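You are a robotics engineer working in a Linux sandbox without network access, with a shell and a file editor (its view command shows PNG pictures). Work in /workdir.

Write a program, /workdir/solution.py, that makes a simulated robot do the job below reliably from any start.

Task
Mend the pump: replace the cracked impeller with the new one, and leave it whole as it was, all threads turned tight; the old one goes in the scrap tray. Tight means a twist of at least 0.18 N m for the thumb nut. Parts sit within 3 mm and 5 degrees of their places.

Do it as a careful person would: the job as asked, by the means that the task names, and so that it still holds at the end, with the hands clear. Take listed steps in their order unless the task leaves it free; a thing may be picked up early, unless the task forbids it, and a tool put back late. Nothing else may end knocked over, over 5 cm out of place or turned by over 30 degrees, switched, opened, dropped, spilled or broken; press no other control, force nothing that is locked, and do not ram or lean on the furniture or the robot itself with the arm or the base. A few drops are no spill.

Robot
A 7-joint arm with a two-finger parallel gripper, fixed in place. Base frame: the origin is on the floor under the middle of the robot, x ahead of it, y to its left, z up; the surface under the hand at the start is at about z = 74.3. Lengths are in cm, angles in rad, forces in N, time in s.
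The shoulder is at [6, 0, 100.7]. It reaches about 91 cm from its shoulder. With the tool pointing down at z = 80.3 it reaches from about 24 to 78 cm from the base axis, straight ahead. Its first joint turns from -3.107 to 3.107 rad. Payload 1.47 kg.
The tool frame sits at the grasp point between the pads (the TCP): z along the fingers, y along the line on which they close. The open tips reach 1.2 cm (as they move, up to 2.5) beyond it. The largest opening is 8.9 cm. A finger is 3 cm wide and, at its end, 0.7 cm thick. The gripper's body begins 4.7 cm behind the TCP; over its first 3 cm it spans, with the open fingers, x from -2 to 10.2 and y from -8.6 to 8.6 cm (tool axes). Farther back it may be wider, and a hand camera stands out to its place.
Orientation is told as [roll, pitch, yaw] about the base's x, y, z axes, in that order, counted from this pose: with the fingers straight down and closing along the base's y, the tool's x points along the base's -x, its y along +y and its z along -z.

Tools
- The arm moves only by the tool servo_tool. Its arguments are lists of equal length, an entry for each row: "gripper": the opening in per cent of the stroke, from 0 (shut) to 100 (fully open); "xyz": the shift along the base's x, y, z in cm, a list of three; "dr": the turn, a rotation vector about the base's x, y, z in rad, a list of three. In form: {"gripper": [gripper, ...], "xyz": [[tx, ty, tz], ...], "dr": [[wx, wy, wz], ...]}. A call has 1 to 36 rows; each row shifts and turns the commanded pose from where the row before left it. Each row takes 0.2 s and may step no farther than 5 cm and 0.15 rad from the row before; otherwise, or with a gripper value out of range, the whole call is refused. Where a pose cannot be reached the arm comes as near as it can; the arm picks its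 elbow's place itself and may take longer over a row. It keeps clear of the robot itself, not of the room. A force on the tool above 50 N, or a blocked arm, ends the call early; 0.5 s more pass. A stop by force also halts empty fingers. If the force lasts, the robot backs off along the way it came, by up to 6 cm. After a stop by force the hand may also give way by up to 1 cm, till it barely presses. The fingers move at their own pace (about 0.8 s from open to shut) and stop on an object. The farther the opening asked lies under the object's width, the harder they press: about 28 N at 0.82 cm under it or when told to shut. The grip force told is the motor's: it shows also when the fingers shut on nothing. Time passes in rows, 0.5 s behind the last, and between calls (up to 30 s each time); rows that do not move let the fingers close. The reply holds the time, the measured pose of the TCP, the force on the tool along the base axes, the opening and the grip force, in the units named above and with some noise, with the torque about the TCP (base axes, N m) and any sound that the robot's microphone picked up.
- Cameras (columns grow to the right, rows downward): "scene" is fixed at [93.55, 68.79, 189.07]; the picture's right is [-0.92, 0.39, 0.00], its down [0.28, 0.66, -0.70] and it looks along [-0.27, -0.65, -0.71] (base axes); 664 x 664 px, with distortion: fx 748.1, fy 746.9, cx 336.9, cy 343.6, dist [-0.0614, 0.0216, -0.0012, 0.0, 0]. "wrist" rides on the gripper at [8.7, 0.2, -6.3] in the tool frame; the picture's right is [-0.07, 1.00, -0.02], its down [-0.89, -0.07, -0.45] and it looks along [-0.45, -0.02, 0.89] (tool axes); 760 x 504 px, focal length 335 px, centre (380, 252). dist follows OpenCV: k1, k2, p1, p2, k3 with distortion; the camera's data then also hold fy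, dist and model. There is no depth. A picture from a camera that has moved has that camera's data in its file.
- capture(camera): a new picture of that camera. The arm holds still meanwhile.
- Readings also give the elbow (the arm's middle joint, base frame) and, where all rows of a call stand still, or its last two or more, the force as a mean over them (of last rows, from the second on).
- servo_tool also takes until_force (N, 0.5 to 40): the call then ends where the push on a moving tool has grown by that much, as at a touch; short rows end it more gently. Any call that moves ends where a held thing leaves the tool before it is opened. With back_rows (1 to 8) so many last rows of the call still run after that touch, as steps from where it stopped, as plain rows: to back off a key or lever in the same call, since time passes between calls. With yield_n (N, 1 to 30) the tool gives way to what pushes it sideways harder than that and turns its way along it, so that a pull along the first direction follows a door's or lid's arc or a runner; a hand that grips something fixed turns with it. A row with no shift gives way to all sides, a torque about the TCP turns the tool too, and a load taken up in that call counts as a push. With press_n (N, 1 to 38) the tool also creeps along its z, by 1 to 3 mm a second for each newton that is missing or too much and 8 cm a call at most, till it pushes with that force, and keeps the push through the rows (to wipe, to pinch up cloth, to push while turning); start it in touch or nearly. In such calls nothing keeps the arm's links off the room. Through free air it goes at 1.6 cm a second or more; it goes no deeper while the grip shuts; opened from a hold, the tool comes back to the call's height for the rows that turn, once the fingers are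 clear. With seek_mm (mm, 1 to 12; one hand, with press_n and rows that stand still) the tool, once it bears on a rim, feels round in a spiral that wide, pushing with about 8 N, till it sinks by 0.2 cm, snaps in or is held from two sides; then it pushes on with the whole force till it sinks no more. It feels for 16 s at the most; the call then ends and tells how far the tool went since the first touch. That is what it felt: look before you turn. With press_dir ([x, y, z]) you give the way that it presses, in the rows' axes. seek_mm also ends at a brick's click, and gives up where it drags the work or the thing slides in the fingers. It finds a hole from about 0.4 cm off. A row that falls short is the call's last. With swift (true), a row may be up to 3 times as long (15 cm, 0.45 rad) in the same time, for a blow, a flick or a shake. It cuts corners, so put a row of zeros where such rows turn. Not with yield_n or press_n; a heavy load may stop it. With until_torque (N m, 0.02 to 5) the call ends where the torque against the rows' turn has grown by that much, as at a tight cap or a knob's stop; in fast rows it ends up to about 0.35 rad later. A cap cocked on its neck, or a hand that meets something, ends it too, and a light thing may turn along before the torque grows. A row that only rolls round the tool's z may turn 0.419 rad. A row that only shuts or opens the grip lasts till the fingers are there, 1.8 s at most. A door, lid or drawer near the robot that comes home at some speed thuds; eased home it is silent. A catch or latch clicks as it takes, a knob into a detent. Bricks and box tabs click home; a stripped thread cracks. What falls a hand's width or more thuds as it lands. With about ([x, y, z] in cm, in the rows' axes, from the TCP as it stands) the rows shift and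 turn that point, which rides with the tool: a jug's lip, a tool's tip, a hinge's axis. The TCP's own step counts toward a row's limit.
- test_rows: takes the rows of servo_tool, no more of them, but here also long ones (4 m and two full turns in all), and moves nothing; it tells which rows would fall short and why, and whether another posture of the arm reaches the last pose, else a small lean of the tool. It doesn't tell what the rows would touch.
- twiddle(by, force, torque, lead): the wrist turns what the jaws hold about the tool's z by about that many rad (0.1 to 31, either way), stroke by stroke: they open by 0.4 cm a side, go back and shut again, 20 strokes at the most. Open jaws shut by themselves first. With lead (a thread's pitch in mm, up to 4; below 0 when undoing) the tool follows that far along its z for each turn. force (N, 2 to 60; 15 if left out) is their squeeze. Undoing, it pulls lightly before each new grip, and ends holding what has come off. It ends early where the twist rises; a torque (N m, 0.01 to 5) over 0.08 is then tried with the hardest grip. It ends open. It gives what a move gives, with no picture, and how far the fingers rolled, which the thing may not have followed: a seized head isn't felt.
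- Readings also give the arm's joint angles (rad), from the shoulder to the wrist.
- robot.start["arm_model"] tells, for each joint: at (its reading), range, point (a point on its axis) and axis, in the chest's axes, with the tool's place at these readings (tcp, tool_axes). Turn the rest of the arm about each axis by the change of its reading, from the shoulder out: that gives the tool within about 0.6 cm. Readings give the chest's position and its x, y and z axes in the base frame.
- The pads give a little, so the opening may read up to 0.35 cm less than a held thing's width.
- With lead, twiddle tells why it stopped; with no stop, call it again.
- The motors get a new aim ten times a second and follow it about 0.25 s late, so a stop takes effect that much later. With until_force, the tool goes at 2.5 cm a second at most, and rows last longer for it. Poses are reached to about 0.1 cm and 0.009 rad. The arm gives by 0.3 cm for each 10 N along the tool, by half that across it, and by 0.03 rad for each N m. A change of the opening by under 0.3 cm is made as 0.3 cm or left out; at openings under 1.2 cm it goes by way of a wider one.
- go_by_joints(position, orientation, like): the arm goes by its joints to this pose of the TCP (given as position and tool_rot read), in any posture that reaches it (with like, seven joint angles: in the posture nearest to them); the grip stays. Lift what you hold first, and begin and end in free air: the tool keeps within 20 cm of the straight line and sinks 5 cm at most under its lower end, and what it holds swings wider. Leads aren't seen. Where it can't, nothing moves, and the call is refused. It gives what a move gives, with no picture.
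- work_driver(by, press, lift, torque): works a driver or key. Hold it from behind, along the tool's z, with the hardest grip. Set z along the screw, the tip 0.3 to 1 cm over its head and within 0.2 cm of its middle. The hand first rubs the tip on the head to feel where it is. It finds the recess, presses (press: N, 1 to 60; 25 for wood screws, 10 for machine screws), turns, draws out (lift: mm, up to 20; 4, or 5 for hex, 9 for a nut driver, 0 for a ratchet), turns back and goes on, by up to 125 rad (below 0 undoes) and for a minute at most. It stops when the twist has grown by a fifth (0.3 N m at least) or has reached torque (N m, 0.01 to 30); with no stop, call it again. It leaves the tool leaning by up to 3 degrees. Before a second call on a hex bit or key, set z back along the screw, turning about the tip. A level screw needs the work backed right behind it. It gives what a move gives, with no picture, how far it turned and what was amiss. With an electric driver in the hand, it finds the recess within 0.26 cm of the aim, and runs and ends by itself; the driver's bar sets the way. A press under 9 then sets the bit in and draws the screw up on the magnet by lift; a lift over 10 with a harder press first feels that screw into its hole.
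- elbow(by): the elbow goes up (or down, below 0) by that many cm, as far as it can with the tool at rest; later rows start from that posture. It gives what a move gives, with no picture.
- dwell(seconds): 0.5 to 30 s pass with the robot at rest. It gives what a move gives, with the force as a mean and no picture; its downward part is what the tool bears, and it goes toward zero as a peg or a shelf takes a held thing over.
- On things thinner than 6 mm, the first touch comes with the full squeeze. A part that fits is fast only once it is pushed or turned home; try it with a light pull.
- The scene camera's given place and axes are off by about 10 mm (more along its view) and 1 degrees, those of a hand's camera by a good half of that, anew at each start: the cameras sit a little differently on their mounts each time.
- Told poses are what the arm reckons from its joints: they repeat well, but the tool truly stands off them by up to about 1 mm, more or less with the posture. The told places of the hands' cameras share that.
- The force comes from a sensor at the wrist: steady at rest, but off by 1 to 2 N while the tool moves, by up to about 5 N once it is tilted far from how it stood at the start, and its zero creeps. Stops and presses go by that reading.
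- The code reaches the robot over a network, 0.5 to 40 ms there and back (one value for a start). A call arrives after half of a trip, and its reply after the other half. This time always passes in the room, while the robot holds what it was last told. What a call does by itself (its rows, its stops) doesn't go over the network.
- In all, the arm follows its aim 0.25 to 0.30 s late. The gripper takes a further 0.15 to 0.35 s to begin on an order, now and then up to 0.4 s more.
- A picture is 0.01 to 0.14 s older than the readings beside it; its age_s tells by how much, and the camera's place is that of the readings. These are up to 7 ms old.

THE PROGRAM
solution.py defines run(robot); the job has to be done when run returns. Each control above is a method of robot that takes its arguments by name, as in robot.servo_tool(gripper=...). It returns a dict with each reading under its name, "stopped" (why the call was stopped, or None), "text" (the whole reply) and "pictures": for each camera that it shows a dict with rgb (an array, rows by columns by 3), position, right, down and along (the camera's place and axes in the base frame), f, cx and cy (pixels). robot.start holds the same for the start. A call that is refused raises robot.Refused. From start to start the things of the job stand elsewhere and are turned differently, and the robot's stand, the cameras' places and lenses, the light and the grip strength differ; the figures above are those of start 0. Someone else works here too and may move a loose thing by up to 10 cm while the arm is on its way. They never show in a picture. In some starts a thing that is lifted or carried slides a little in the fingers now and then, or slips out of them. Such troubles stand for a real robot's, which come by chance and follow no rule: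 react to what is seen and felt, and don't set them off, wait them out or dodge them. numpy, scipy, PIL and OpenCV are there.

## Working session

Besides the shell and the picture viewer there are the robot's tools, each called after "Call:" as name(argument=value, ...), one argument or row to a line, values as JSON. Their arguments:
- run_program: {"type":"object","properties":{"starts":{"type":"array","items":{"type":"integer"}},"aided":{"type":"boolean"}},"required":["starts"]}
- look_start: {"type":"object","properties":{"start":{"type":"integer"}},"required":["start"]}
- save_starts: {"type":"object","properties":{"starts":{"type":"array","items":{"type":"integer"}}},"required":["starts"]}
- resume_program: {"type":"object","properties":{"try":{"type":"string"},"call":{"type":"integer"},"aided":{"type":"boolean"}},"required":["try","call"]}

Start 0 reads:
t: 0.0
position: [35.91, -23.28, 114.12]
tool_rot: [0.0, 0.0, 0.0]
wrist_force: [-0.1, 0.0, -0.1]
ft_torque: [0.0, -0.02, 0.0]
finger_gap: 8.88
gripper_force: 0.0
joint angles: [-0.623, -0.304, -0.03, 1.85, -0.009, 1.595, 2.489]
elbow: [2.89, 1.99, 130.19]
chest position: [0.02, -0.0, 100.68]
chest axes: [[1.0, -0.0001, 0.0], [0.0001, 1.0, 0.0], [0.0, 0.0, 1.0]]
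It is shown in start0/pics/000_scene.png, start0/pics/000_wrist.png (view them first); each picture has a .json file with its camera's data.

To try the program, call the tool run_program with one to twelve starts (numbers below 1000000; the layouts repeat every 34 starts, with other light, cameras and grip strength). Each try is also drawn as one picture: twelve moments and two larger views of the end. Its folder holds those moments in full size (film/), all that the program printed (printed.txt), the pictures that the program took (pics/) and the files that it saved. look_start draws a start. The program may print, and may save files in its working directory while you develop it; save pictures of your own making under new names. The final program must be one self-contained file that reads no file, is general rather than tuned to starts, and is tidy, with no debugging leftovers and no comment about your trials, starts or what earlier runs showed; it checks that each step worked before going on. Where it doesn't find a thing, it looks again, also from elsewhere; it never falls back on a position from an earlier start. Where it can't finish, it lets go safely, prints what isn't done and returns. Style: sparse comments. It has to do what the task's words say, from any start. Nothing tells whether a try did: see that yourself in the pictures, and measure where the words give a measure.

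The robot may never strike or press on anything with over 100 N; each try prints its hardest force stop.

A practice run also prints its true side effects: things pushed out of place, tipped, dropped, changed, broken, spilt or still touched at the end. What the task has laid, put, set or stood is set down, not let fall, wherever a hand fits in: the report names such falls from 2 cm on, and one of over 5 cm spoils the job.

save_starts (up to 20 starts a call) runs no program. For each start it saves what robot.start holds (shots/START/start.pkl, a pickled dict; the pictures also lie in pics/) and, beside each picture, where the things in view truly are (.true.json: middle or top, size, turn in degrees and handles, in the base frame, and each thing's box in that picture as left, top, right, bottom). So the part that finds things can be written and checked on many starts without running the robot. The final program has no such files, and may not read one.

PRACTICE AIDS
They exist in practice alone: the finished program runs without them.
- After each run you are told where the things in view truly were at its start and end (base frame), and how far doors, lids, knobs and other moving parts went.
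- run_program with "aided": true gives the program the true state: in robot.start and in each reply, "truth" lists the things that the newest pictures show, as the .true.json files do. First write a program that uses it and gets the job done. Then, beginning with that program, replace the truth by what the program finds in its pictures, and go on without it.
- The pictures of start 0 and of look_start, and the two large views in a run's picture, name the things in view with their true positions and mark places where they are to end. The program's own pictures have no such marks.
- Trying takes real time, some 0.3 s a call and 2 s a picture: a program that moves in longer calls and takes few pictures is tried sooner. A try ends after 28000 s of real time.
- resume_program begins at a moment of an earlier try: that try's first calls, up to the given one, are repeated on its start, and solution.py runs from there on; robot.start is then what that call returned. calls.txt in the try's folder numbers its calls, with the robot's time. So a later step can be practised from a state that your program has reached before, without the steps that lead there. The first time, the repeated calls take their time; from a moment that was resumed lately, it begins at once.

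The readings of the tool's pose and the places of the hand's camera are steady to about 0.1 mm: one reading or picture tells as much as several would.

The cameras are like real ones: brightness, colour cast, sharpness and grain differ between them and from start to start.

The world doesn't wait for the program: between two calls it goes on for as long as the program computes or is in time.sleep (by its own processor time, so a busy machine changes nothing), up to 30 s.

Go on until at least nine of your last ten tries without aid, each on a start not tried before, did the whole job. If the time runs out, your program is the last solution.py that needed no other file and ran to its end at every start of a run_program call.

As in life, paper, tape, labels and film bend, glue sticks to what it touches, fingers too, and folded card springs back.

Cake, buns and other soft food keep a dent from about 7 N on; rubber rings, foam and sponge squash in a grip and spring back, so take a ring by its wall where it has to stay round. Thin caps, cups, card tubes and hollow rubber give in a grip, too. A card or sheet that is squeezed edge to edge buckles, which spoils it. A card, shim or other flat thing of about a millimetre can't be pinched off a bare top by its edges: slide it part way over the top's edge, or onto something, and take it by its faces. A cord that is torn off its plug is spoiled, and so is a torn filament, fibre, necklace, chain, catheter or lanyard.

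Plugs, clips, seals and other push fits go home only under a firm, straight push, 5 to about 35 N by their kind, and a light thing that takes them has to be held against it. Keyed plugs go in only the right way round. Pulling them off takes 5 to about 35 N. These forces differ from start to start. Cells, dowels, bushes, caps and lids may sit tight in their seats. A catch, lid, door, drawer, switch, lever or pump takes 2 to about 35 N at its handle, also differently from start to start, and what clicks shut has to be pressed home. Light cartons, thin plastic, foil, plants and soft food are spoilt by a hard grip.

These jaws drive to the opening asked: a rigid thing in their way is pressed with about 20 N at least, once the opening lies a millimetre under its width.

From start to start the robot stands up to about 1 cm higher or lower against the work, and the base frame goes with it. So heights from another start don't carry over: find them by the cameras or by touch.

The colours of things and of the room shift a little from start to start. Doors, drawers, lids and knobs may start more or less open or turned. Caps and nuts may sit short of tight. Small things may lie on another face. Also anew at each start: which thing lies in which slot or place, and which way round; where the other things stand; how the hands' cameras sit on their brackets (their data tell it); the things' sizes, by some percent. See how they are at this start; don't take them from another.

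```bash
cd /workdir; ls -laR . | head -50; cat start0/pics/*.json; nproc; free -g; python3 -c "import cv2, scipy, numpy; print(cv2.__version__, scipy.__version__, numpy.__version__)"; pip list 2>/dev/null
```

```text
.:
total 16
drwxr-xr-x  4 agent agent 4096 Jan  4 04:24 .
drwxr-xr-x 22 root  root  4096 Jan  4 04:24 ..
drwxr-xr-x  2 agent agent 4096 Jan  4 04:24 pics
drwxr-xr-x  3 agent agent 4096 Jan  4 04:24 start0

./pics:
total 8
drwxr-xr-x 2 agent agent 4096 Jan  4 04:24 .
drwxr-xr-x 4 agent agent 4096 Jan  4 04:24 ..

./start0:
total 12
drwxr-xr-x 3 agent agent 4096 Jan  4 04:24 .
drwxr-xr-x 4 agent agent 4096 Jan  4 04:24 ..
drwxr-xr-x 2 agent agent 4096 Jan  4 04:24 pics

./start0/pics:
total 1148
drwxr-xr-x 2 agent agent   4096 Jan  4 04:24 .
drwxr-xr-x 3 agent agent   4096 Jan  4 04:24 ..
-rw-r--r-- 1 agent agent    272 Jan  1  1970 000_scene.json
-rw-r--r-- 1 agent agent 622244 Jan  1  1970 000_scene.png
-rw-r--r-- 1 agent agent    194 Jan  1  1970 000_wrist.json
-rw-r--r-- 1 agent agent 532847 Jan  1  1970 000_wrist.png
{"position": [93.55, 68.79, 189.07], "right": [-0.9207, 0.3902, 0.0], "down": [0.2779, 0.6558, -0.7019], "along": [-0.2739, -0.6463, -0.7122], "f": 748.1, "cx": 336.9, "cy": 343.6, "fy": 746.9, "dist": [-0.0614, 0.0216, -0.0012, 0.0, 0], "model": "radial", "age_s": 0.034}{"position": [27.2, -23.21, 120.46], "right": [0.0687, 0.9975, 0.015], "down": [0.8884, -0.068, 0.454], "along": [0.4539, -0.0178, -0.8909], "f": 334.8, "cx": 380.0, "cy": 252.0, "age_s": 0.032}2
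               total        used        free      shared  buff/cache   available
Mem:               3           0           3           0           0           3
Swap:              0           0           0
4.12.0 1.16.1 2.3.5
```

View /workdir/start0/pics/000_scene.png

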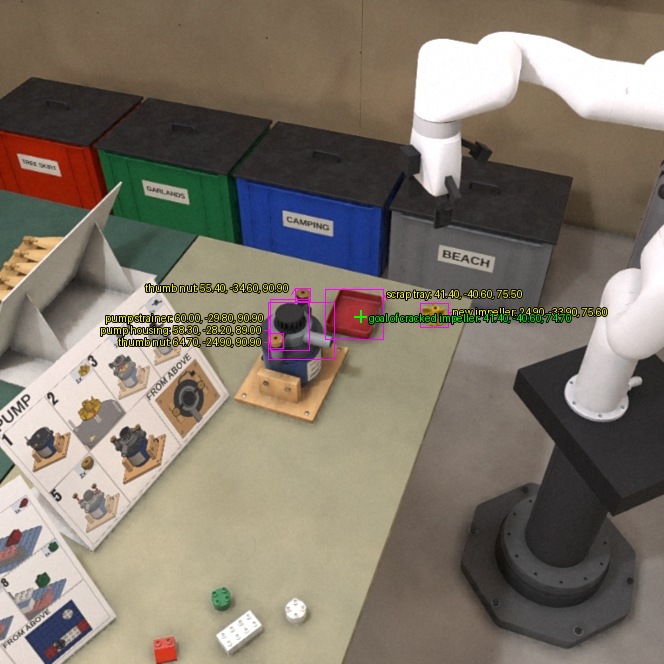

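View /workdir/start0/pics/000_wrist.png

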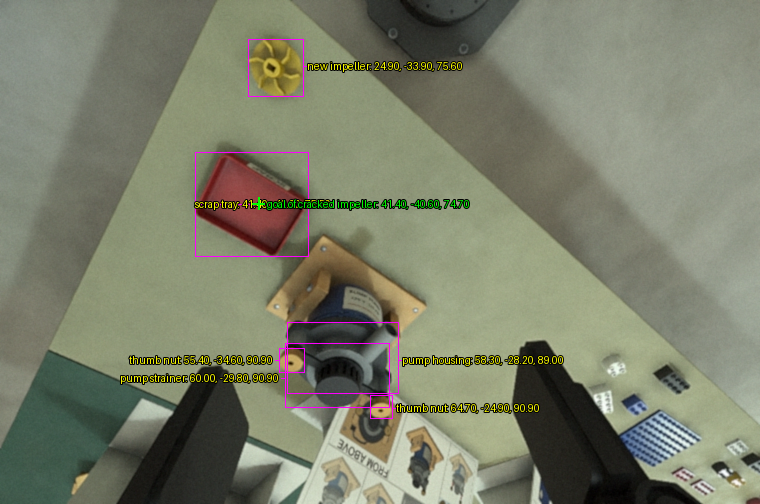

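Call:
save_starts(
  starts=[0,1,2,3,4,5,6,7,8,9,10,11,12,13,14,15,16,17,18,19],
)

```text
shots/0: start.pkl, pics/000_scene.true.json, pics/000_wrist.true.json
shots/1: start.pkl, pics/000_scene.true.json, pics/000_wrist.true.json
shots/2: start.pkl, pics/000_scene.true.json, pics/000_wrist.true.json
shots/3: start.pkl, pics/000_scene.true.json, pics/000_wrist.true.json
shots/4: start.pkl, pics/000_scene.true.json, pics/000_wrist.true.json
shots/5: start.pkl, pics/000_scene.true.json, pics/000_wrist.true.json
shots/6: start.pkl, pics/000_scene.true.json, pics/000_wrist.true.json
shots/7: start.pkl, pics/000_scene.true.json, pics/000_wrist.true.json
shots/8: start.pkl, pics/000_scene.true.json, pics/000_wrist.true.json
shots/9: start.pkl, pics/000_scene.true.json, pics/000_wrist.true.json
shots/10: start.pkl, pics/000_scene.true.json, pics/000_wrist.true.json
shots/11: start.pkl, pics/000_scene.true.json, pics/000_wrist.true.json
shots/12: start.pkl, pics/000_scene.true.json, pics/000_wrist.true.json
shots/13: start.pkl, pics/000_scene.true.json, pics/000_wrist.true.json
shots/14: start.pkl, pics/000_scene.true.json, pics/000_wrist.true.json
shots/15: start.pkl, pics/000_scene.true.json, pics/000_wrist.true.json
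shots/16: start.pkl, pics/000_scene.true.json, pics/000_wrist.true.json
shots/17: start.pkl, pics/000_scene.true.json, pics/000_wrist.true.json
shots/18: start.pkl, pics/000_scene.true.json, pics/000_wrist.true.json
shots/19: start.pkl, pics/000_scene.true.json, pics/000_wrist.true.json
```

```bash
cd /workdir; ls -R shots | head -30; cat shots/0/pics/*.true.json; python3 -c "
import pickle
d=pickle.load(open('shots/0/start.pkl','rb'))
for k,v in d.items():
    if k!='pictures': print(k,v)
for k,v in d['pictures'].items(): print(k,{a:(b if a!='rgb' else b.shape) for a,b in v.items()})
"
```

```text
shots:
0
1
10
11
12
13
14
15
16
17
18
19
2
3
4
5
6
7
8
9

shots/0:
pics
start.pkl

shots/0/pics:
000_scene.json
000_scene.png
000_scene.true.json
{"time_s": 0.0, "things": [{"name": "new impeller", "centre": [24.9, -33.9, 75.6], "size": [6.1, 6.1, 2.7], "yaw": 53.0, "tilt": 0, "foot_top_z": [74.3, 77.0], "box": [420, 303, 448, 327]}, {"name": "pump housing", "centre": [58.3, -28.2, 89.0], "size": [15.6, 13.1, 3.9], "yaw": -133.0, "tilt": 0, "foot_top_z": [87.1, 91.0], "box": [268, 302, 334, 359]}, {"name": "pump strainer", "centre": [60.0, -29.8, 90.9], "size": [15.8, 6.3, 2.8], "yaw": -133.0, "tilt": 0, "foot_top_z": [89.5, 92.3], "box": [270, 299, 309, 350]}, {"name": "thumb nut", "centre": [64.7, -24.9, 90.9], "size": [2.7, 2.7, 1.7], "yaw": -133.0, "tilt": 0, "foot_top_z": [90.0, 91.7], "box": [268, 333, 283, 348]}, {"name": "thumb nut", "centre": [55.4, -34.6, 90.9], "size": [2.7, 2.7, 1.7], "yaw": -133.0, "tilt": 0, "foot_top_z": [90.0, 91.7], "box": [295, 288, 310, 301]}, {"name": "sump scrap", "top": [41.4, -40.6, 74.7], "size": [11.8, 9.5], "yaw": -129.0}, {"name": "scrap tray", "centre": [41.4, -40.6, 75.5], "size": [12.4, 10.1, 2.5], "yaw": -129.0, "tilt": 0, "foot_top_z":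 [74.3, 76.8], "box": [325, 289, 383, 339]}]}{"time_s": 0.0, "things": [{"name": "new impeller", "centre": [24.9, -33.9, 75.6], "size": [6.1, 6.1, 2.7], "yaw": 53.0, "tilt": 0, "foot_top_z": [74.3, 77.0], "box": [248, 39, 303, 96]}, {"name": "pump housing", "centre": [58.3, -28.2, 89.0], "size": [15.6, 13.1, 3.9], "yaw": -133.0, "tilt": 0, "foot_top_z": [87.1, 91.0], "box": [287, 322, 398, 393]}, {"name": "pump strainer", "centre": [60.0, -29.8, 90.9], "size": [15.8, 6.3, 2.8], "yaw": -133.0, "tilt": 0, "foot_top_z": [89.5, 92.3], "box": [285, 343, 389, 407]}, {"name": "thumb nut", "centre": [64.7, -24.9, 90.9], "size": [2.7, 2.7, 1.7], "yaw": -133.0, "tilt": 0, "foot_top_z": [90.0, 91.7], "box": [370, 395, 392, 418]}, {"name": "thumb nut", "centre": [55.4, -34.6, 90.9], "size": [2.7, 2.7, 1.7], "yaw": -133.0, "tilt": 0, "foot_top_z": [90.0, 91.7], "box": [279, 348, 304, 372]}, {"name": "sump scrap", "top": [41.4, -40.6, 74.7], "size": [11.8, 9.5], "yaw": -129.0}, {"name": "scrap tray", "centre": [41.4, -40.6, 75.5], "size": [12.4, 10.1, 2.5], "yaw": -129.0, "tilt": 0, "foot_top_z": [74.3, 76.8], "box": [195, 152, 308, 256]}]}stopped None
text t: 0.0
position: [35.91, -23.28, 114.12]
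tool_rot: [0.0, 0.0, 0.0]
wrist_force: [-0.1, 0.0, -0.1]
ft_torque: [0.0, -0.02, 0.0]
finger_gap: 8.88
gripper_force: 0.0
joint angles: [-0.623, -0.304, -0.03, 1.85, -0.009, 1.595, 2.489]
elbow: [2.89, 1.99, 130.19]
chest position: [0.02, -0.0, 100.68]
chest axes: [[1.0, -0.0001, 0.0], [0.0001, 1.0, 0.0], [0.0, 0.0, 1.0]]
t 0.0
position [35.91, -23.28, 114.12]
tool_rot [0.0, 0.0, 0.0]
wrist_force [-0.1, 0.0, -0.1]
ft_torque [0.0, -0.02, 0.0]
finger_gap 8.88
gripper_force 0.0
joint angles [-0.623, -0.304, -0.03, 1.85, -0.009, 1.595, 2.489]
elbow [2.89, 1.99, 130.19]
chest position [0.02, -0.0, 100.68]
chest axes [[1.0, -0.0001, 0.0], [0.0001, 1.0, 0.0], [0.0, 0.0, 1.0]]
arm_model {'at': [-0.62378, -0.30281, -0.03019, 1.84918, -0.00838, 1.59558, 2.48832], 'range': [[-3.05433, 3.05433], [-2.02458, 2.05949], [-3.05433, 3.05433], [-0.05236, 3.15905], [-3.05433, 3.05433], [-1.65806, 3.10669], [-3.05433, 3.05433]], 'point': [[6.0, 0.0, 0.0], [6.0, 0.0, 0.0], [-1.09, 5.1, 27.97], [2.88, 2.05, 29.53], [29.89, -18.69, 38.11], [29.89, -18.69, 38.11], [35.93, -23.3, 28.41]], 'axis': [[0.0, 0.0, 1.0], [0.5841, 0.8117, 0.0], [-0.2421, 0.1742, 0.9545], [0.6072, 0.7945, 0.009], [0.7942, -0.6072, 0.0243], [0.6074, 0.7944, 0.0006], [0.0, 0.0007, -1.0]], 'slides': [False, False, False, False, False, False, False], 'tcp': [35.93, -23.29, 13.43], 'tool_axes': [[-1.0, -0.0005, 0.0], [-0.0005, 1.0, 0.0007], [0.0, 0.0007, -1.0]]}
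scene {'position': array([ 93.55,  68.79, 189.07]), 'right': array([-0.9207,  0.3902,  0.    ]), 'down': array([ 0.2779,  0.6558, -0.7019]), 'along': array([-0.2739, -0.6463, -0.7122]), 'f': 748.1, 'cx': 336.9, 'cy': 343.6, 'fy': 746.9, 'dist': array([-0.0614,  0.0216, -0.0012,  0.    ,  0.    ]), 'model': 'radial', 'age_s': 0.034, 'rgb': (664, 664, 3)}
wrist {'position': array([ 27.2 , -23.21, 120.46]), 'right': array([0.0687, 0.9975, 0.015 ]), 'down': array([ 0.8884, -0.068 ,  0.454 ]), 'along': array([ 0.4539, -0.0178, -0.8909]), 'f': 334.8, 'cx': 380.0, 'cy': 252.0, 'age_s': 0.032, 'rgb': (504, 760, 3)}
```

Call:
save_starts(
  starts=[20,21,22,23,24,25,26,27,28,29,30,31,32,33],
)

```text
shots/20: start.pkl, pics/000_scene.true.json, pics/000_wrist.true.json
shots/21: start.pkl, pics/000_scene.true.json, pics/000_wrist.true.json
shots/22: start.pkl, pics/000_scene.true.json, pics/000_wrist.true.json
shots/23: start.pkl, pics/000_scene.true.json, pics/000_wrist.true.json
shots/24: start.pkl, pics/000_scene.true.json, pics/000_wrist.true.json
shots/25: start.pkl, pics/000_scene.true.json, pics/000_wrist.true.json
shots/26: start.pkl, pics/000_scene.true.json, pics/000_wrist.true.json
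shots/27: start.pkl, pics/000_scene.true.json, pics/000_wrist.true.json
shots/28: start.pkl, pics/000_scene.true.json, pics/000_wrist.true.json
shots/29: start.pkl, pics/000_scene.true.json, pics/000_wrist.true.json
shots/30: start.pkl, pics/000_scene.true.json, pics/000_wrist.true.json
shots/31: start.pkl, pics/000_scene.true.json, pics/000_wrist.true.json
shots/32: start.pkl, pics/000_scene.true.json, pics/000_wrist.true.json
shots/33: start.pkl, pics/000_scene.true.json, pics/000_wrist.true.json
```

```bash
cd /workdir; mkdir -p v; python3 -c "
from PIL import Image
im=Image.open('shots/0/pics/000_scene.png'); 
a=im.crop((0,280,250,560)).resize((1000,1120),Image.LANCZOS); a.save('v/a.png')
a=im.crop((220,270,460,430)).resize((1200,800),Image.LANCZOS); a.save('v/b.png')
"
```

```text
(no output)
```

View /workdir/v/a.png

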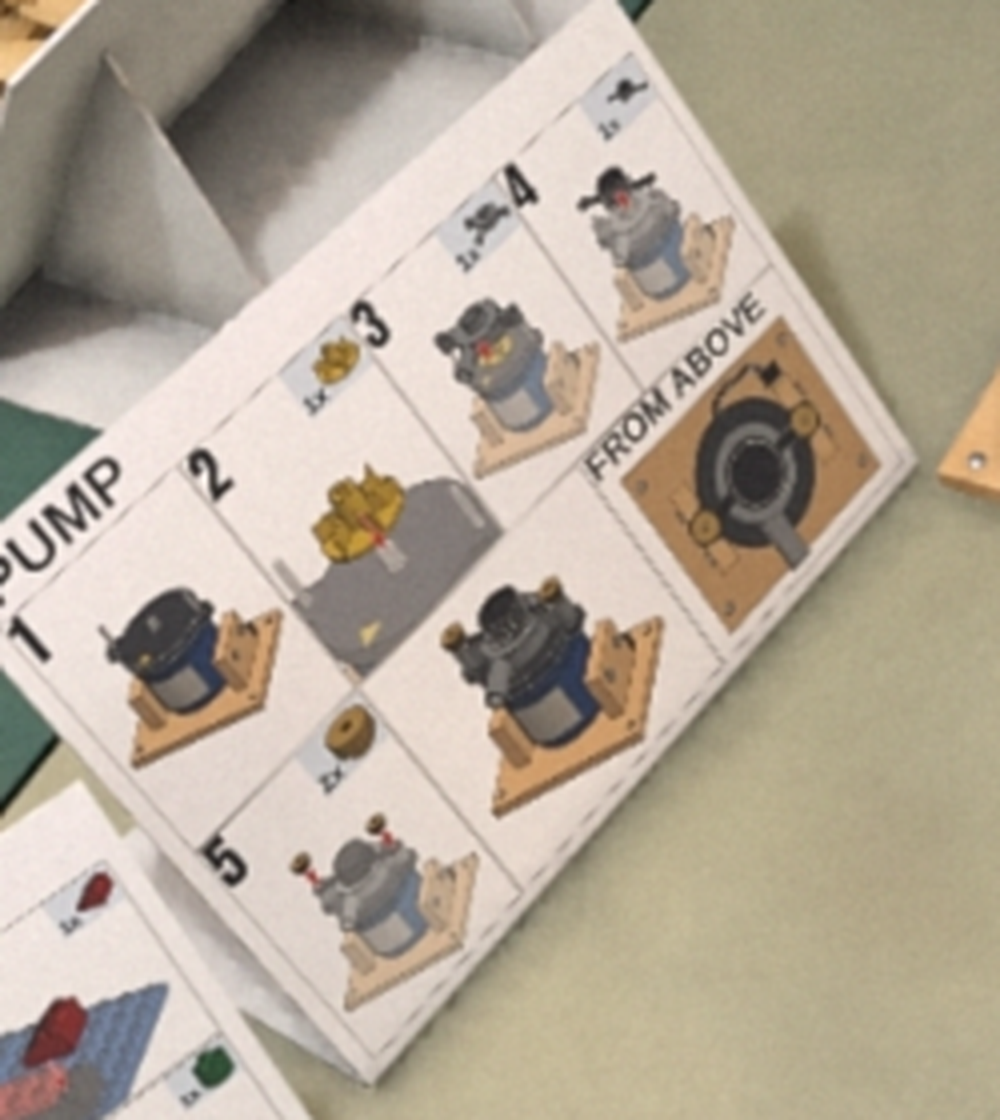

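View /workdir/v/b.png

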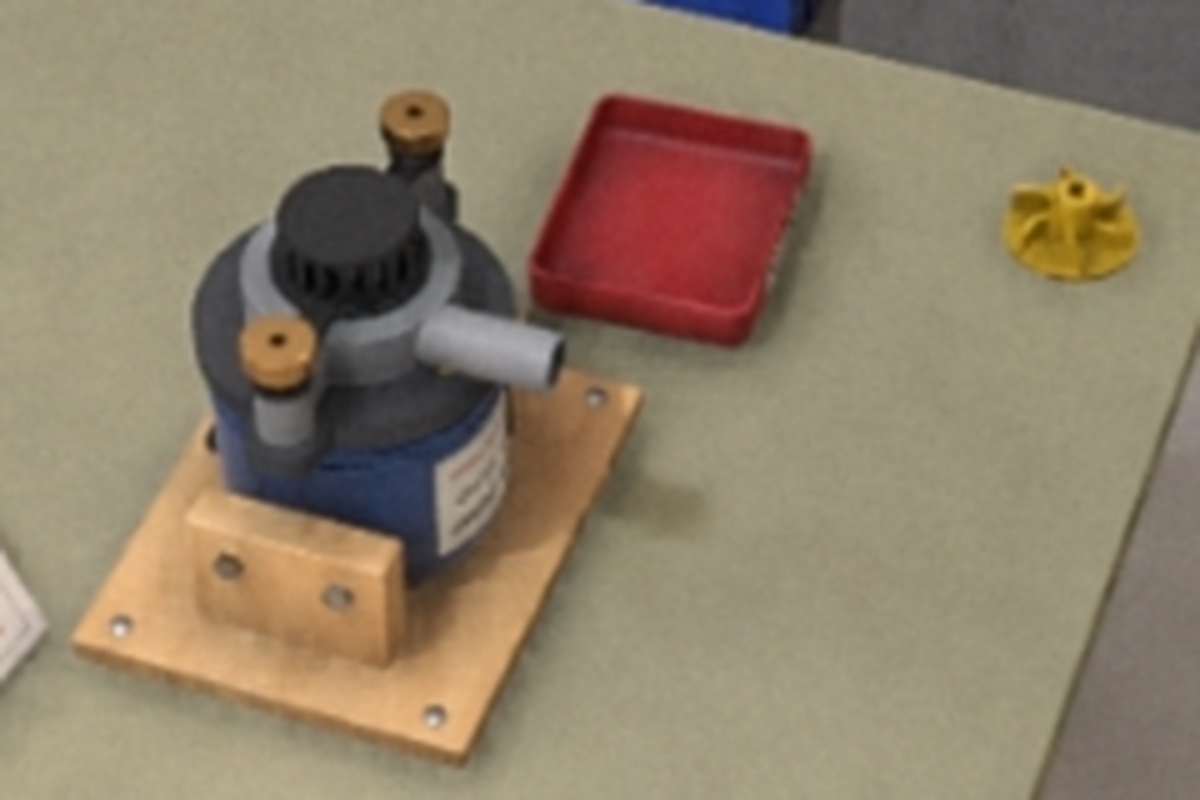

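```bash
cd /workdir; python3 -c "
from PIL import Image, ImageDraw
import json,pickle
for k in range(3):
    W=Image.new('RGB',(4*500,3*500))
    for i in range(12):
        s=k*12+i
        if s>33: break
        im=Image.open(f'shots/{s}/pics/000_scene.png').resize((500,500)); ImageDraw.Draw(im).text((5,5),str(s),fill=(255,0,255)); W.paste(im,((i%4)*500,(i//4)*500))
    W.save(f'v/sc{k}.png')
    W=Image.new('RGB',(3*608,4*403))
    for i in range(12):
        s=k*12+i
        if s>33: break
        im=Image.open(f'shots/{s}/pics/000_wrist.png').resize((608,403)); ImageDraw.Draw(im).text((5,5),str(s),fill=(255,0,255)); W.paste(im,((i%3)*608,(i//3)*403))
    W.save(f'v/wr{k}.png')
for s in range(34):
    d=pickle.load(open(f'shots/{s}/start.pkl','rb'))
    print(s,d['position'],d['tool_rot'],d['joint angles'],d['finger_gap'], d['pictures']['scene']['position'], d['pictures']['wrist']['f'],d['pictures']['wrist']['rgb'].shape)
    th={}
    for c in ('scene','wrist'):
        for t in json.load(open(f'shots/{s}/pics/000_{c}.true.json'))['things']:
            th.setdefault((t['name'],tuple(t.get('centre',t.get('top')))),[t,''])[1]+=c[0]
    for (n,c),(t,cs) in th.items():
        if n!='sump scrap': print('    ',n,c,t['size'],t['yaw'],t.get('tilt'),t.get('foot_top_z'),cs)
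" > v/all.txt; head -120 v/all.txt
```

```text
0 [35.91, -23.28, 114.12] [0.0, 0.0, 0.0] [-0.623, -0.304, -0.03, 1.85, -0.009, 1.595, 2.489] 8.88 [ 93.55  68.79 189.07] 334.8 (504, 760, 3)
     new impeller (24.9, -33.9, 75.6) [6.1, 6.1, 2.7] 53.0 0 [74.3, 77.0] sw
     pump housing (58.3, -28.2, 89.0) [15.6, 13.1, 3.9] -133.0 0 [87.1, 91.0] sw
     pump strainer (60.0, -29.8, 90.9) [15.8, 6.3, 2.8] -133.0 0 [89.5, 92.3] sw
     thumb nut (64.7, -24.9, 90.9) [2.7, 2.7, 1.7] -133.0 0 [90.0, 91.7] sw
     thumb nut (55.4, -34.6, 90.9) [2.7, 2.7, 1.7] -133.0 0 [90.0, 91.7] sw
     scrap tray (41.4, -40.6, 75.5) [12.4, 10.1, 2.5] -129.0 0 [74.3, 76.8] sw
1 [28.7, -38.12, 108.78] [0.0, 0.0, 0.0] [-1.04, -0.117, 0.005, 1.824, 0.0, 1.435, 2.108] 8.9 [ 47.46  34.99 163.51] 356.7 (504, 760, 3)
     new impeller (22.3, -37.0, 74.9) [5.5, 5.5, 2.5] -13.0 0 [73.7, 76.2] sw
     pump housing (49.6, -23.8, 87.1) [14.1, 11.9, 3.5] -121.0 0 [85.3, 88.9] sw
     pump strainer (51.4, -24.9, 88.8) [14.3, 5.7, 2.6] -121.0 0 [87.5, 90.1] sw
     thumb nut (54.6, -19.7, 88.8) [2.5, 2.5, 1.5] -121.0 0 [88.0, 89.5] sw
     thumb nut (48.2, -30.1, 88.8) [2.5, 2.5, 1.5] -121.0 0 [88.0, 89.5] sw
     scrap tray (38.6, -42.0, 75.0) [12.3, 10.1, 2.6] -27.0 0 [73.7, 76.2] sw
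2 [22.88, -41.52, 111.29] [0.002, 0.0, 0.0] [-1.168, -0.091, -0.016, 1.723, -0.002, 1.51, 1.958] 8.87 [ 55.56  52.53 184.04] 355.7 (504, 760, 3)
     new impeller (12.0, -47.8, 75.7) [5.6, 5.6, 2.5] 136.0 0 [74.5, 77.0] sw
     pump housing (37.1, -45.2, 88.0) [14.3, 12.0, 3.6] -142.0 0 [86.3, 89.8] sw
     pump strainer (38.4, -46.9, 89.8) [14.5, 5.8, 2.6] -142.0 0 [88.5, 91.1] sw
     thumb nut (43.3, -43.1, 89.7) [2.5, 2.5, 1.5] -142.0 0 [89.0, 90.5] sw
     thumb nut (33.5, -50.7, 89.7) [2.5, 2.5, 1.5] -142.0 0 [89.0, 90.5] sw
     scrap tray (17.4, -62.4, 75.7) [12.1, 10.1, 2.5] -128.0 0 [74.5, 77.0] sw
3 [40.26, -29.44, 113.28] [0.002, 0.0, 0.0] [-0.295, -0.072, -0.394, 1.637, -0.026, 1.569, 2.454] 8.89 [-40.99 -40.48 190.21] 325.0 (504, 760, 3)
     new impeller (12.1, -43.9, 74.4) [5.8, 5.8, 2.6] -79.0 0 [73.1, 75.7] sw
     pump housing (41.2, -42.1, 87.1) [14.7, 12.4, 3.7] -146.0 0 [85.2, 88.9] sw
     pump strainer (42.4, -43.9, 88.8) [14.9, 6.0, 2.7] -146.0 0 [87.5, 90.2] sw
     thumb nut (47.7, -40.4, 88.8) [2.6, 2.6, 1.6] -146.0 0 [88.0, 89.6] sw
     thumb nut (37.1, -47.5, 88.8) [2.6, 2.6, 1.6] -146.0 0 [88.0, 89.6] sw
4 [37.11, -27.34, 115.48] [0.0, 0.0, 0.0] [-0.583, -0.178, -0.119, 1.689, -0.021, 1.627, 2.44] 8.89 [-42.06 -82.9  188.7 ] 373.8 (504, 760, 3)
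     new impeller (22.7, -49.1, 76.2) [5.5, 5.5, 2.5] 107.0 0 [75.0, 77.5] sw
     pump housing (35.0, -55.7, 88.4) [14.1, 11.9, 3.5] -148.0 0 [86.6, 90.1] sw
     pump strainer (36.2, -57.5, 90.1) [14.3, 5.7, 2.6] -148.0 0 [88.8, 91.4] sw
     thumb nut (41.4, -54.4, 90.0) [2.5, 2.5, 1.5] -148.0 0 [89.3, 90.8] sw
     thumb nut (31.0, -60.7, 90.0) [2.5, 2.5, 1.5] -148.0 0 [89.3, 90.8] sw
5 [38.74, 5.95, 118.56] [0.0, 0.0, 0.0] [1.283, -0.609, -0.665, 1.782, -0.375, 1.843, -2.536] 8.87 [ 58.17  26.19 166.05] 366.6 (504, 760, 3)
     new impeller (61.4, -23.4, 75.4) [5.6, 5.6, 2.5] 44.0 0 [74.1, 76.6] sw
     pump housing (50.6, -35.0, 87.6) [14.2, 11.9, 3.5] -133.0 0 [85.8, 89.4] sw
     pump strainer (52.1, -36.5, 89.3) [14.4, 5.7, 2.6] -133.0 0 [88.0, 90.6] sw
     thumb nut (56.3, -32.0, 89.3) [2.5, 2.5, 1.5] -133.0 0 [88.5, 90.0] sw
     thumb nut (47.9, -41.0, 89.3) [2.5, 2.5, 1.5] -133.0 0 [88.5, 90.0] sw
6 [37.4, -32.91, 112.59] [0.0, 0.002, 0.0] [0.082, -0.091, -0.84, 1.651, -0.068, 1.553, 2.388] 8.88 [ 41.67  45.31 149.07] 340.3 (504, 760, 3)
     new impeller (40.7, -32.2, 76.3) [5.8, 5.8, 2.6] 99.0 0 [75.0, 77.5] sw
     pump housing (53.2, -25.4, 88.9) [14.7, 12.4, 3.7] -120.0 0 [87.1, 90.8] sw
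     pump strainer (55.1, -26.5, 90.7) [14.9, 6.0, 2.7] -120.0 0 [89.4, 92.1] sw
     thumb nut (58.4, -21.0, 90.7) [2.6, 2.6, 1.6] -120.0 0 [89.9, 91.5] sw
     thumb nut (51.9, -32.0, 90.7) [2.6, 2.6, 1.6] -120.0 0 [89.9, 91.5] sw
     scrap tray (50.5, -46.5, 76.2) [12.4, 10.2, 2.5] -138.0 0 [75.0, 77.5] sw
7 [31.73, -4.48, 118.61] [-0.003, 0.003, -0.002] [-1.536, -0.948, 0.56, 1.897, 0.503, 2.053, 2.21] 8.88 [ 72.64  34.79 146.39] 329.7 (504, 760, 3)
     new impeller (31.7, -38.4, 74.7) [5.9, 5.9, 2.7] 54.0 0 [73.4, 76.0] sw
     pump housing (51.9, -43.6, 87.8) [15.2, 12.8, 3.8] -132.0 0 [85.9, 89.7] sw
     pump strainer (53.6, -45.1, 89.6) [15.4, 6.2, 2.8] -132.0 0 [88.2, 91.0] sw
     thumb nut (58.0, -40.2, 89.5) [2.7, 2.7, 1.6] -132.0 0 [88.7, 90.4] sw
     thumb nut (49.2, -50.0, 89.5) [2.7, 2.7, 1.6] -132.0 0 [88.7, 90.4] sw
8 [46.65, -20.95, 114.51] [-0.002, 0.0, -0.002] [-0.515, -0.038, 0.038, 1.573, 0.0, 1.606, 2.667] 8.89 [-17.43 -45.73 153.4 ] 310.7 (504, 760, 3)
     new impeller (37.7, -36.3, 75.1) [6.0, 6.0, 2.7] -86.0 0 [73.8, 76.5] sw
     pump housing (54.6, -41.4, 88.4) [15.4, 12.9, 3.8] -141.0 0 [86.4, 90.3] sw
     pump strainer (56.1, -43.2, 90.2) [15.6, 6.2, 2.8] -141.0 0 [88.8, 91.6] sw
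     thumb nut (61.2, -39.0, 90.2) [2.7, 2.7, 1.7] -141.0 0 [89.4, 91.0] sw
     thumb nut (51.0, -47.4, 90.2) [2.7, 2.7, 1.7] -141.0 0 [89.4, 91.0] sw
9 [38.9, -3.85, 114.06] [0.003, 0.002, 0.004] [-1.414, -0.798, 0.74, 1.939, 0.524, 1.819, 2.431] 8.89 [-53.76 -45.32 182.24] 307.3 (504, 760, 3)
     new impeller (26.2, -23.0, 75.6) [5.8, 5.8, 2.6] 137.0 0 [74.4, 76.9] sw
     pump housing (44.4, -31.5, 88.3) [14.7, 12.4, 3.7] -130.0 0 [86.5, 90.1] sw
     pump strainer (46.1, -32.9, 90.1) [14.9, 6.0, 2.7] -130.0 0 [88.7, 91.4] sw
     thumb nut (50.2, -28.0, 90.0) [2.6, 2.6, 1.6] -130.0 0 [89.2, 90.8] sw
     thumb nut (42.1, -37.8, 90.0) [2.6, 2.6, 1.6] -130.0 0 [89.2, 90.8] sw
10 [15.61, -48.95, 109.8] [0.002, 0.0, 0.0] [-1.37, 0.08, -0.007, 1.571, 0.0, 1.492, 1.765] 8.88 [ 88.32  83.91 165.55] 345.3 (504, 760, 3)
     new impeller (34.9, -29.7, 75.7) [5.7, 5.7, 2.5] 65.0 0 [74.4, 76.9] sw
     pump housing (50.1, -31.4, 88.1) [14.4, 12.1, 3.6] -135.0 0 [86.3, 89.9] sw
     pump strainer (51.7, -33.0, 89.9) [14.6, 5.9, 2.6] -135.0 0 [88.5, 91.2] sw
     thumb nut (56.1, -28.6, 89.8) [2.5, 2.5, 1.6] -135.0 0 [89.0, 90.6] sw
     thumb nut (47.3, -37.4, 89.8) [2.5, 2.5, 1.6] -135.0 0 [89.0, 90.6] sw
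     scrap tray (31.0, -41.6, 75.7) [11.7, 9.9, 2.6] -144.0 0 [74.4, 77.0] sw
11 [11.68, -37.57, 114.76] [0.0, 0.0, 0.0] [-1.417, -0.295, -0.003, 1.824, -0.002, 1.613, 1.721] 8.88 [ 56.22  46.   138.04] 354.6 (504, 760, 3)
     new impeller (39.0, -45.3, 74.7) [5.5, 5.5, 2.4] 134.0 0 [73.5, 75.9] sw
     pump housing (53.6, -39.1, 86.7) [13.9, 11.7, 3.5] -127.0 0 [84.9, 88.4] sw
     pump strainer (55.3, -40.3, 88.4) [14.1, 5.6, 2.5] -127.0 0 [87.1, 89.6] sw
     thumb nut (58.9, -35.5, 88.3) [2.4, 2.4, 1.5] -127.0 0 [87.6, 89.1] sw
     thumb nut (51.7, -45.1, 88.3) [2.4, 2.4, 1.5] -127.0 0 [87.6, 89.1] sw
12 [7.9, -45.01, 110.25] [0.0, 0.0, 0.0] [-1.497, -0.089, -0.03, 1.751, -0.003, 1.48, 1.614] 8.87 [ 46.18  32.46 153.4 ] 381.5 (504, 760, 3)
     new impeller (10.2, -40.3, 74.4) [6.3, 6.3, 2.8] -124.0 0 [73.0, 75.8] sw
     pump housing (30.3, -48.1, 88.1) [16.0, 13.4, 4.0] -150.0 0 [86.1, 90.1] sw
     pump strainer (31.5, -50.2, 90.1) [16.2, 6.5, 2.9] -150.0 0 [88.6, 91.5] sw
     thumb nut (37.4, -46.7, 90.0) [2.8, 2.8, 1.7] -150.0 0 [89.2, 90.9] sw
     thumb nut (25.5, -53.6, 90.0) [2.8, 2.8, 1.7] -150.0 0 [89.2, 90.9] sw
     scrap tray (17.0, -62.9, 74.3) [12.3, 10.1, 2.6] 126.0 0 [73.0, 75.6] sw
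13 [17.57, -44.79, 113.12] [0.0, 0.002, 0.0] [-1.318, -0.03, 0.0, 1.602, -0.002, 1.567, 1.824] 8.88 [ 63.96  35.81 161.75] 303.0 (504, 760, 3)
     new impeller (21.0, -47.9, 76.3) [6.3, 6.3, 2.8] -78.0 0 [74.9, 77.7] sw
     pump housing (45.0, -38.8, 90.1) [16.0, 13.5, 4.0] -138.0 0 [88.1, 92.1] sw
     pump strainer (46.7, -40.6, 92.1) [16.2, 6.5, 2.9] -138.0 0 [90.6, 93.5] sw
     thumb nut (51.8, -36.0, 92.0) [2.8, 2.8, 1.7] -138.0 0 [91.2, 92.9] sw
     thumb nut (41.5, -45.3, 92.0) [2.8, 2.8, 1.7] -138.0 0 [91.2, 92.9] sw
     scrap tray (36.1, -52.9, 76.9) [12.1, 10.3, 2.4] 106.0 6 [74.9, 78.8] sw
14 [15.9, -43.49, 117.72] [-0.001, 0.0, 0.002] [-1.328, -0.04, -0.017, 1.478, -0.002, 1.703, 1.794] 8.88 [ 57.27  56.04 192.84] 312.4 (504, 760, 3)
     new impeller (29.7, -36.9, 75.6) [5.7, 5.7, 2.6] 32.0 0 [74.4, 76.9] sw
     pump housing (52.3, -24.7, 88.2) [14.6, 12.3, 3.6] -131.0 0 [86.4, 90.0] sw
     pump strainer (53.9, -26.1, 90.0) [14.8, 5.9, 2.7] -131.0 0 [88.6, 91.3] sw
     thumb nut (58.1, -21.4, 89.9) [2.6, 2.6, 1.6] -131.0 0 [89.1, 90.7] sw
     thumb nut (49.8, -30.9, 89.9) [2.6, 2.6, 1.6] -131.0 0 [89.1, 90.7] sw
15 [41.3, -29.23, 110.37] [0.0, 0.0, 0.0] [-0.475, -0.063, -0.206, 1.717, -0.014, 1.485, 2.461] 8.87 [-53.19 -53.28 157.87] 336.1 (504, 760, 3)
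     new impeller (44.5, -25.8, 74.8) [5.9, 5.9, 2.7] 10.0 0 [73.5, 76.1] sw
     pump housing (60.6, -29.7, 87.9) [15.2, 12.7, 3.8] -128.0 0 [86.0, 89.7] sw
     pump strainer (62.4, -31.1, 89.7) [15.4, 6.1, 2.8] -128.0 0 [88.3, 91.1] sw
     thumb nut (66.4, -25.9, 89.6) [2.7, 2.7, 1.6] -128.0 0 [88.8, 90.5] sw
     thumb nut (58.4, -36.3, 89.6) [2.7, 2.7, 1.6] -128.0 0 [88.8, 90.5] sw
16 [18.48, -38.88, 114.6] [-0.002, 0.0, 0.0] [-1.26, -0.202, -0.002, 1.742, 0.0, 1.602, 1.881] 8.88 [ 51.36  41.58 165.7 ] 371.3 (504, 760, 3)
     new impeller (48.2, -30.5, 75.8) [6.2, 6.2, 2.8] -129.0 0 [74.4, 77.2] sw
     pump housing (62.3, -25.1, 89.4) [15.8, 13.3, 3.9] -122.0 0 [87.4, 91.3] sw
     pump strainer (64.3, -26.4, 91.3) [16.0, 6.4, 2.9] -122.0 0 [89.8, 92.7] sw
     thumb nut (67.9, -20.6, 91.2) [2.8, 2.8, 1.7] -122.0 0 [90.4, 92.1] sw
     thumb nut (60.7, -32.1, 91.2) [2.8, 2.8, 1.7] -122.0 0 [90.4, 92.1] sw
17 [37.37, -7.77, 112.97] [-0.005, 0.003, 0.005] [-1.566, -0.867, 0.735, 1.991, 0.55, 1.824, 2.257] 8.88 [-17.16 -43.04 149.97] 323.9 (504, 760, 3)
     new impeller (46.8, -27.3, 75.8) [6.2, 6.2, 2.8] -142.0 0 [74.4, 77.2] sw
     pump housing (59.2, -28.2, 89.3) [15.7, 13.2, 3.9] -125.0 0 [87.4, 91.3] sw
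     pump strainer (61.1, -29.5, 91.2) [15.9, 6.4, 2.9] -125.0 0 [89.8, 92.7] sw
     thumb nut (65.0, -24.0, 91.2) [2.8, 2.8, 1.7] -125.0 0 [90.3, 92.0] sw
     thumb nut (57.2, -35.1, 91.2) [2.8, 2.8, 1.7] -125.0 0 [90.3, 92.0] sw
18 [16.2, -35.84, 109.55] [0.0, 0.0, 0.002] [-1.29, -0.353, -0.003, 2.025, -0.002, 1.47, 1.848] 8.87 [ 49.59  26.   166.93] 353.6 (504, 760, 3)
     new impeller (31.3, -29.4, 74.9) [6.2, 6.2, 2.8] -97.0 0 [73.5, 76.2] sw
     pump housing (48.2, -38.3, 88.4) [15.7, 13.2, 3.9] -136.0 0 [86.4, 90.3] sw
     pump strainer (49.8, -40.0, 90.3) [15.9, 6.4, 2.9] -136.0 0 [88.9, 91.7] sw
     thumb nut (54.7, -35.3, 90.2) [2.8, 2.8, 1.7] -136.0 0 [89.4, 91.1] sw
```

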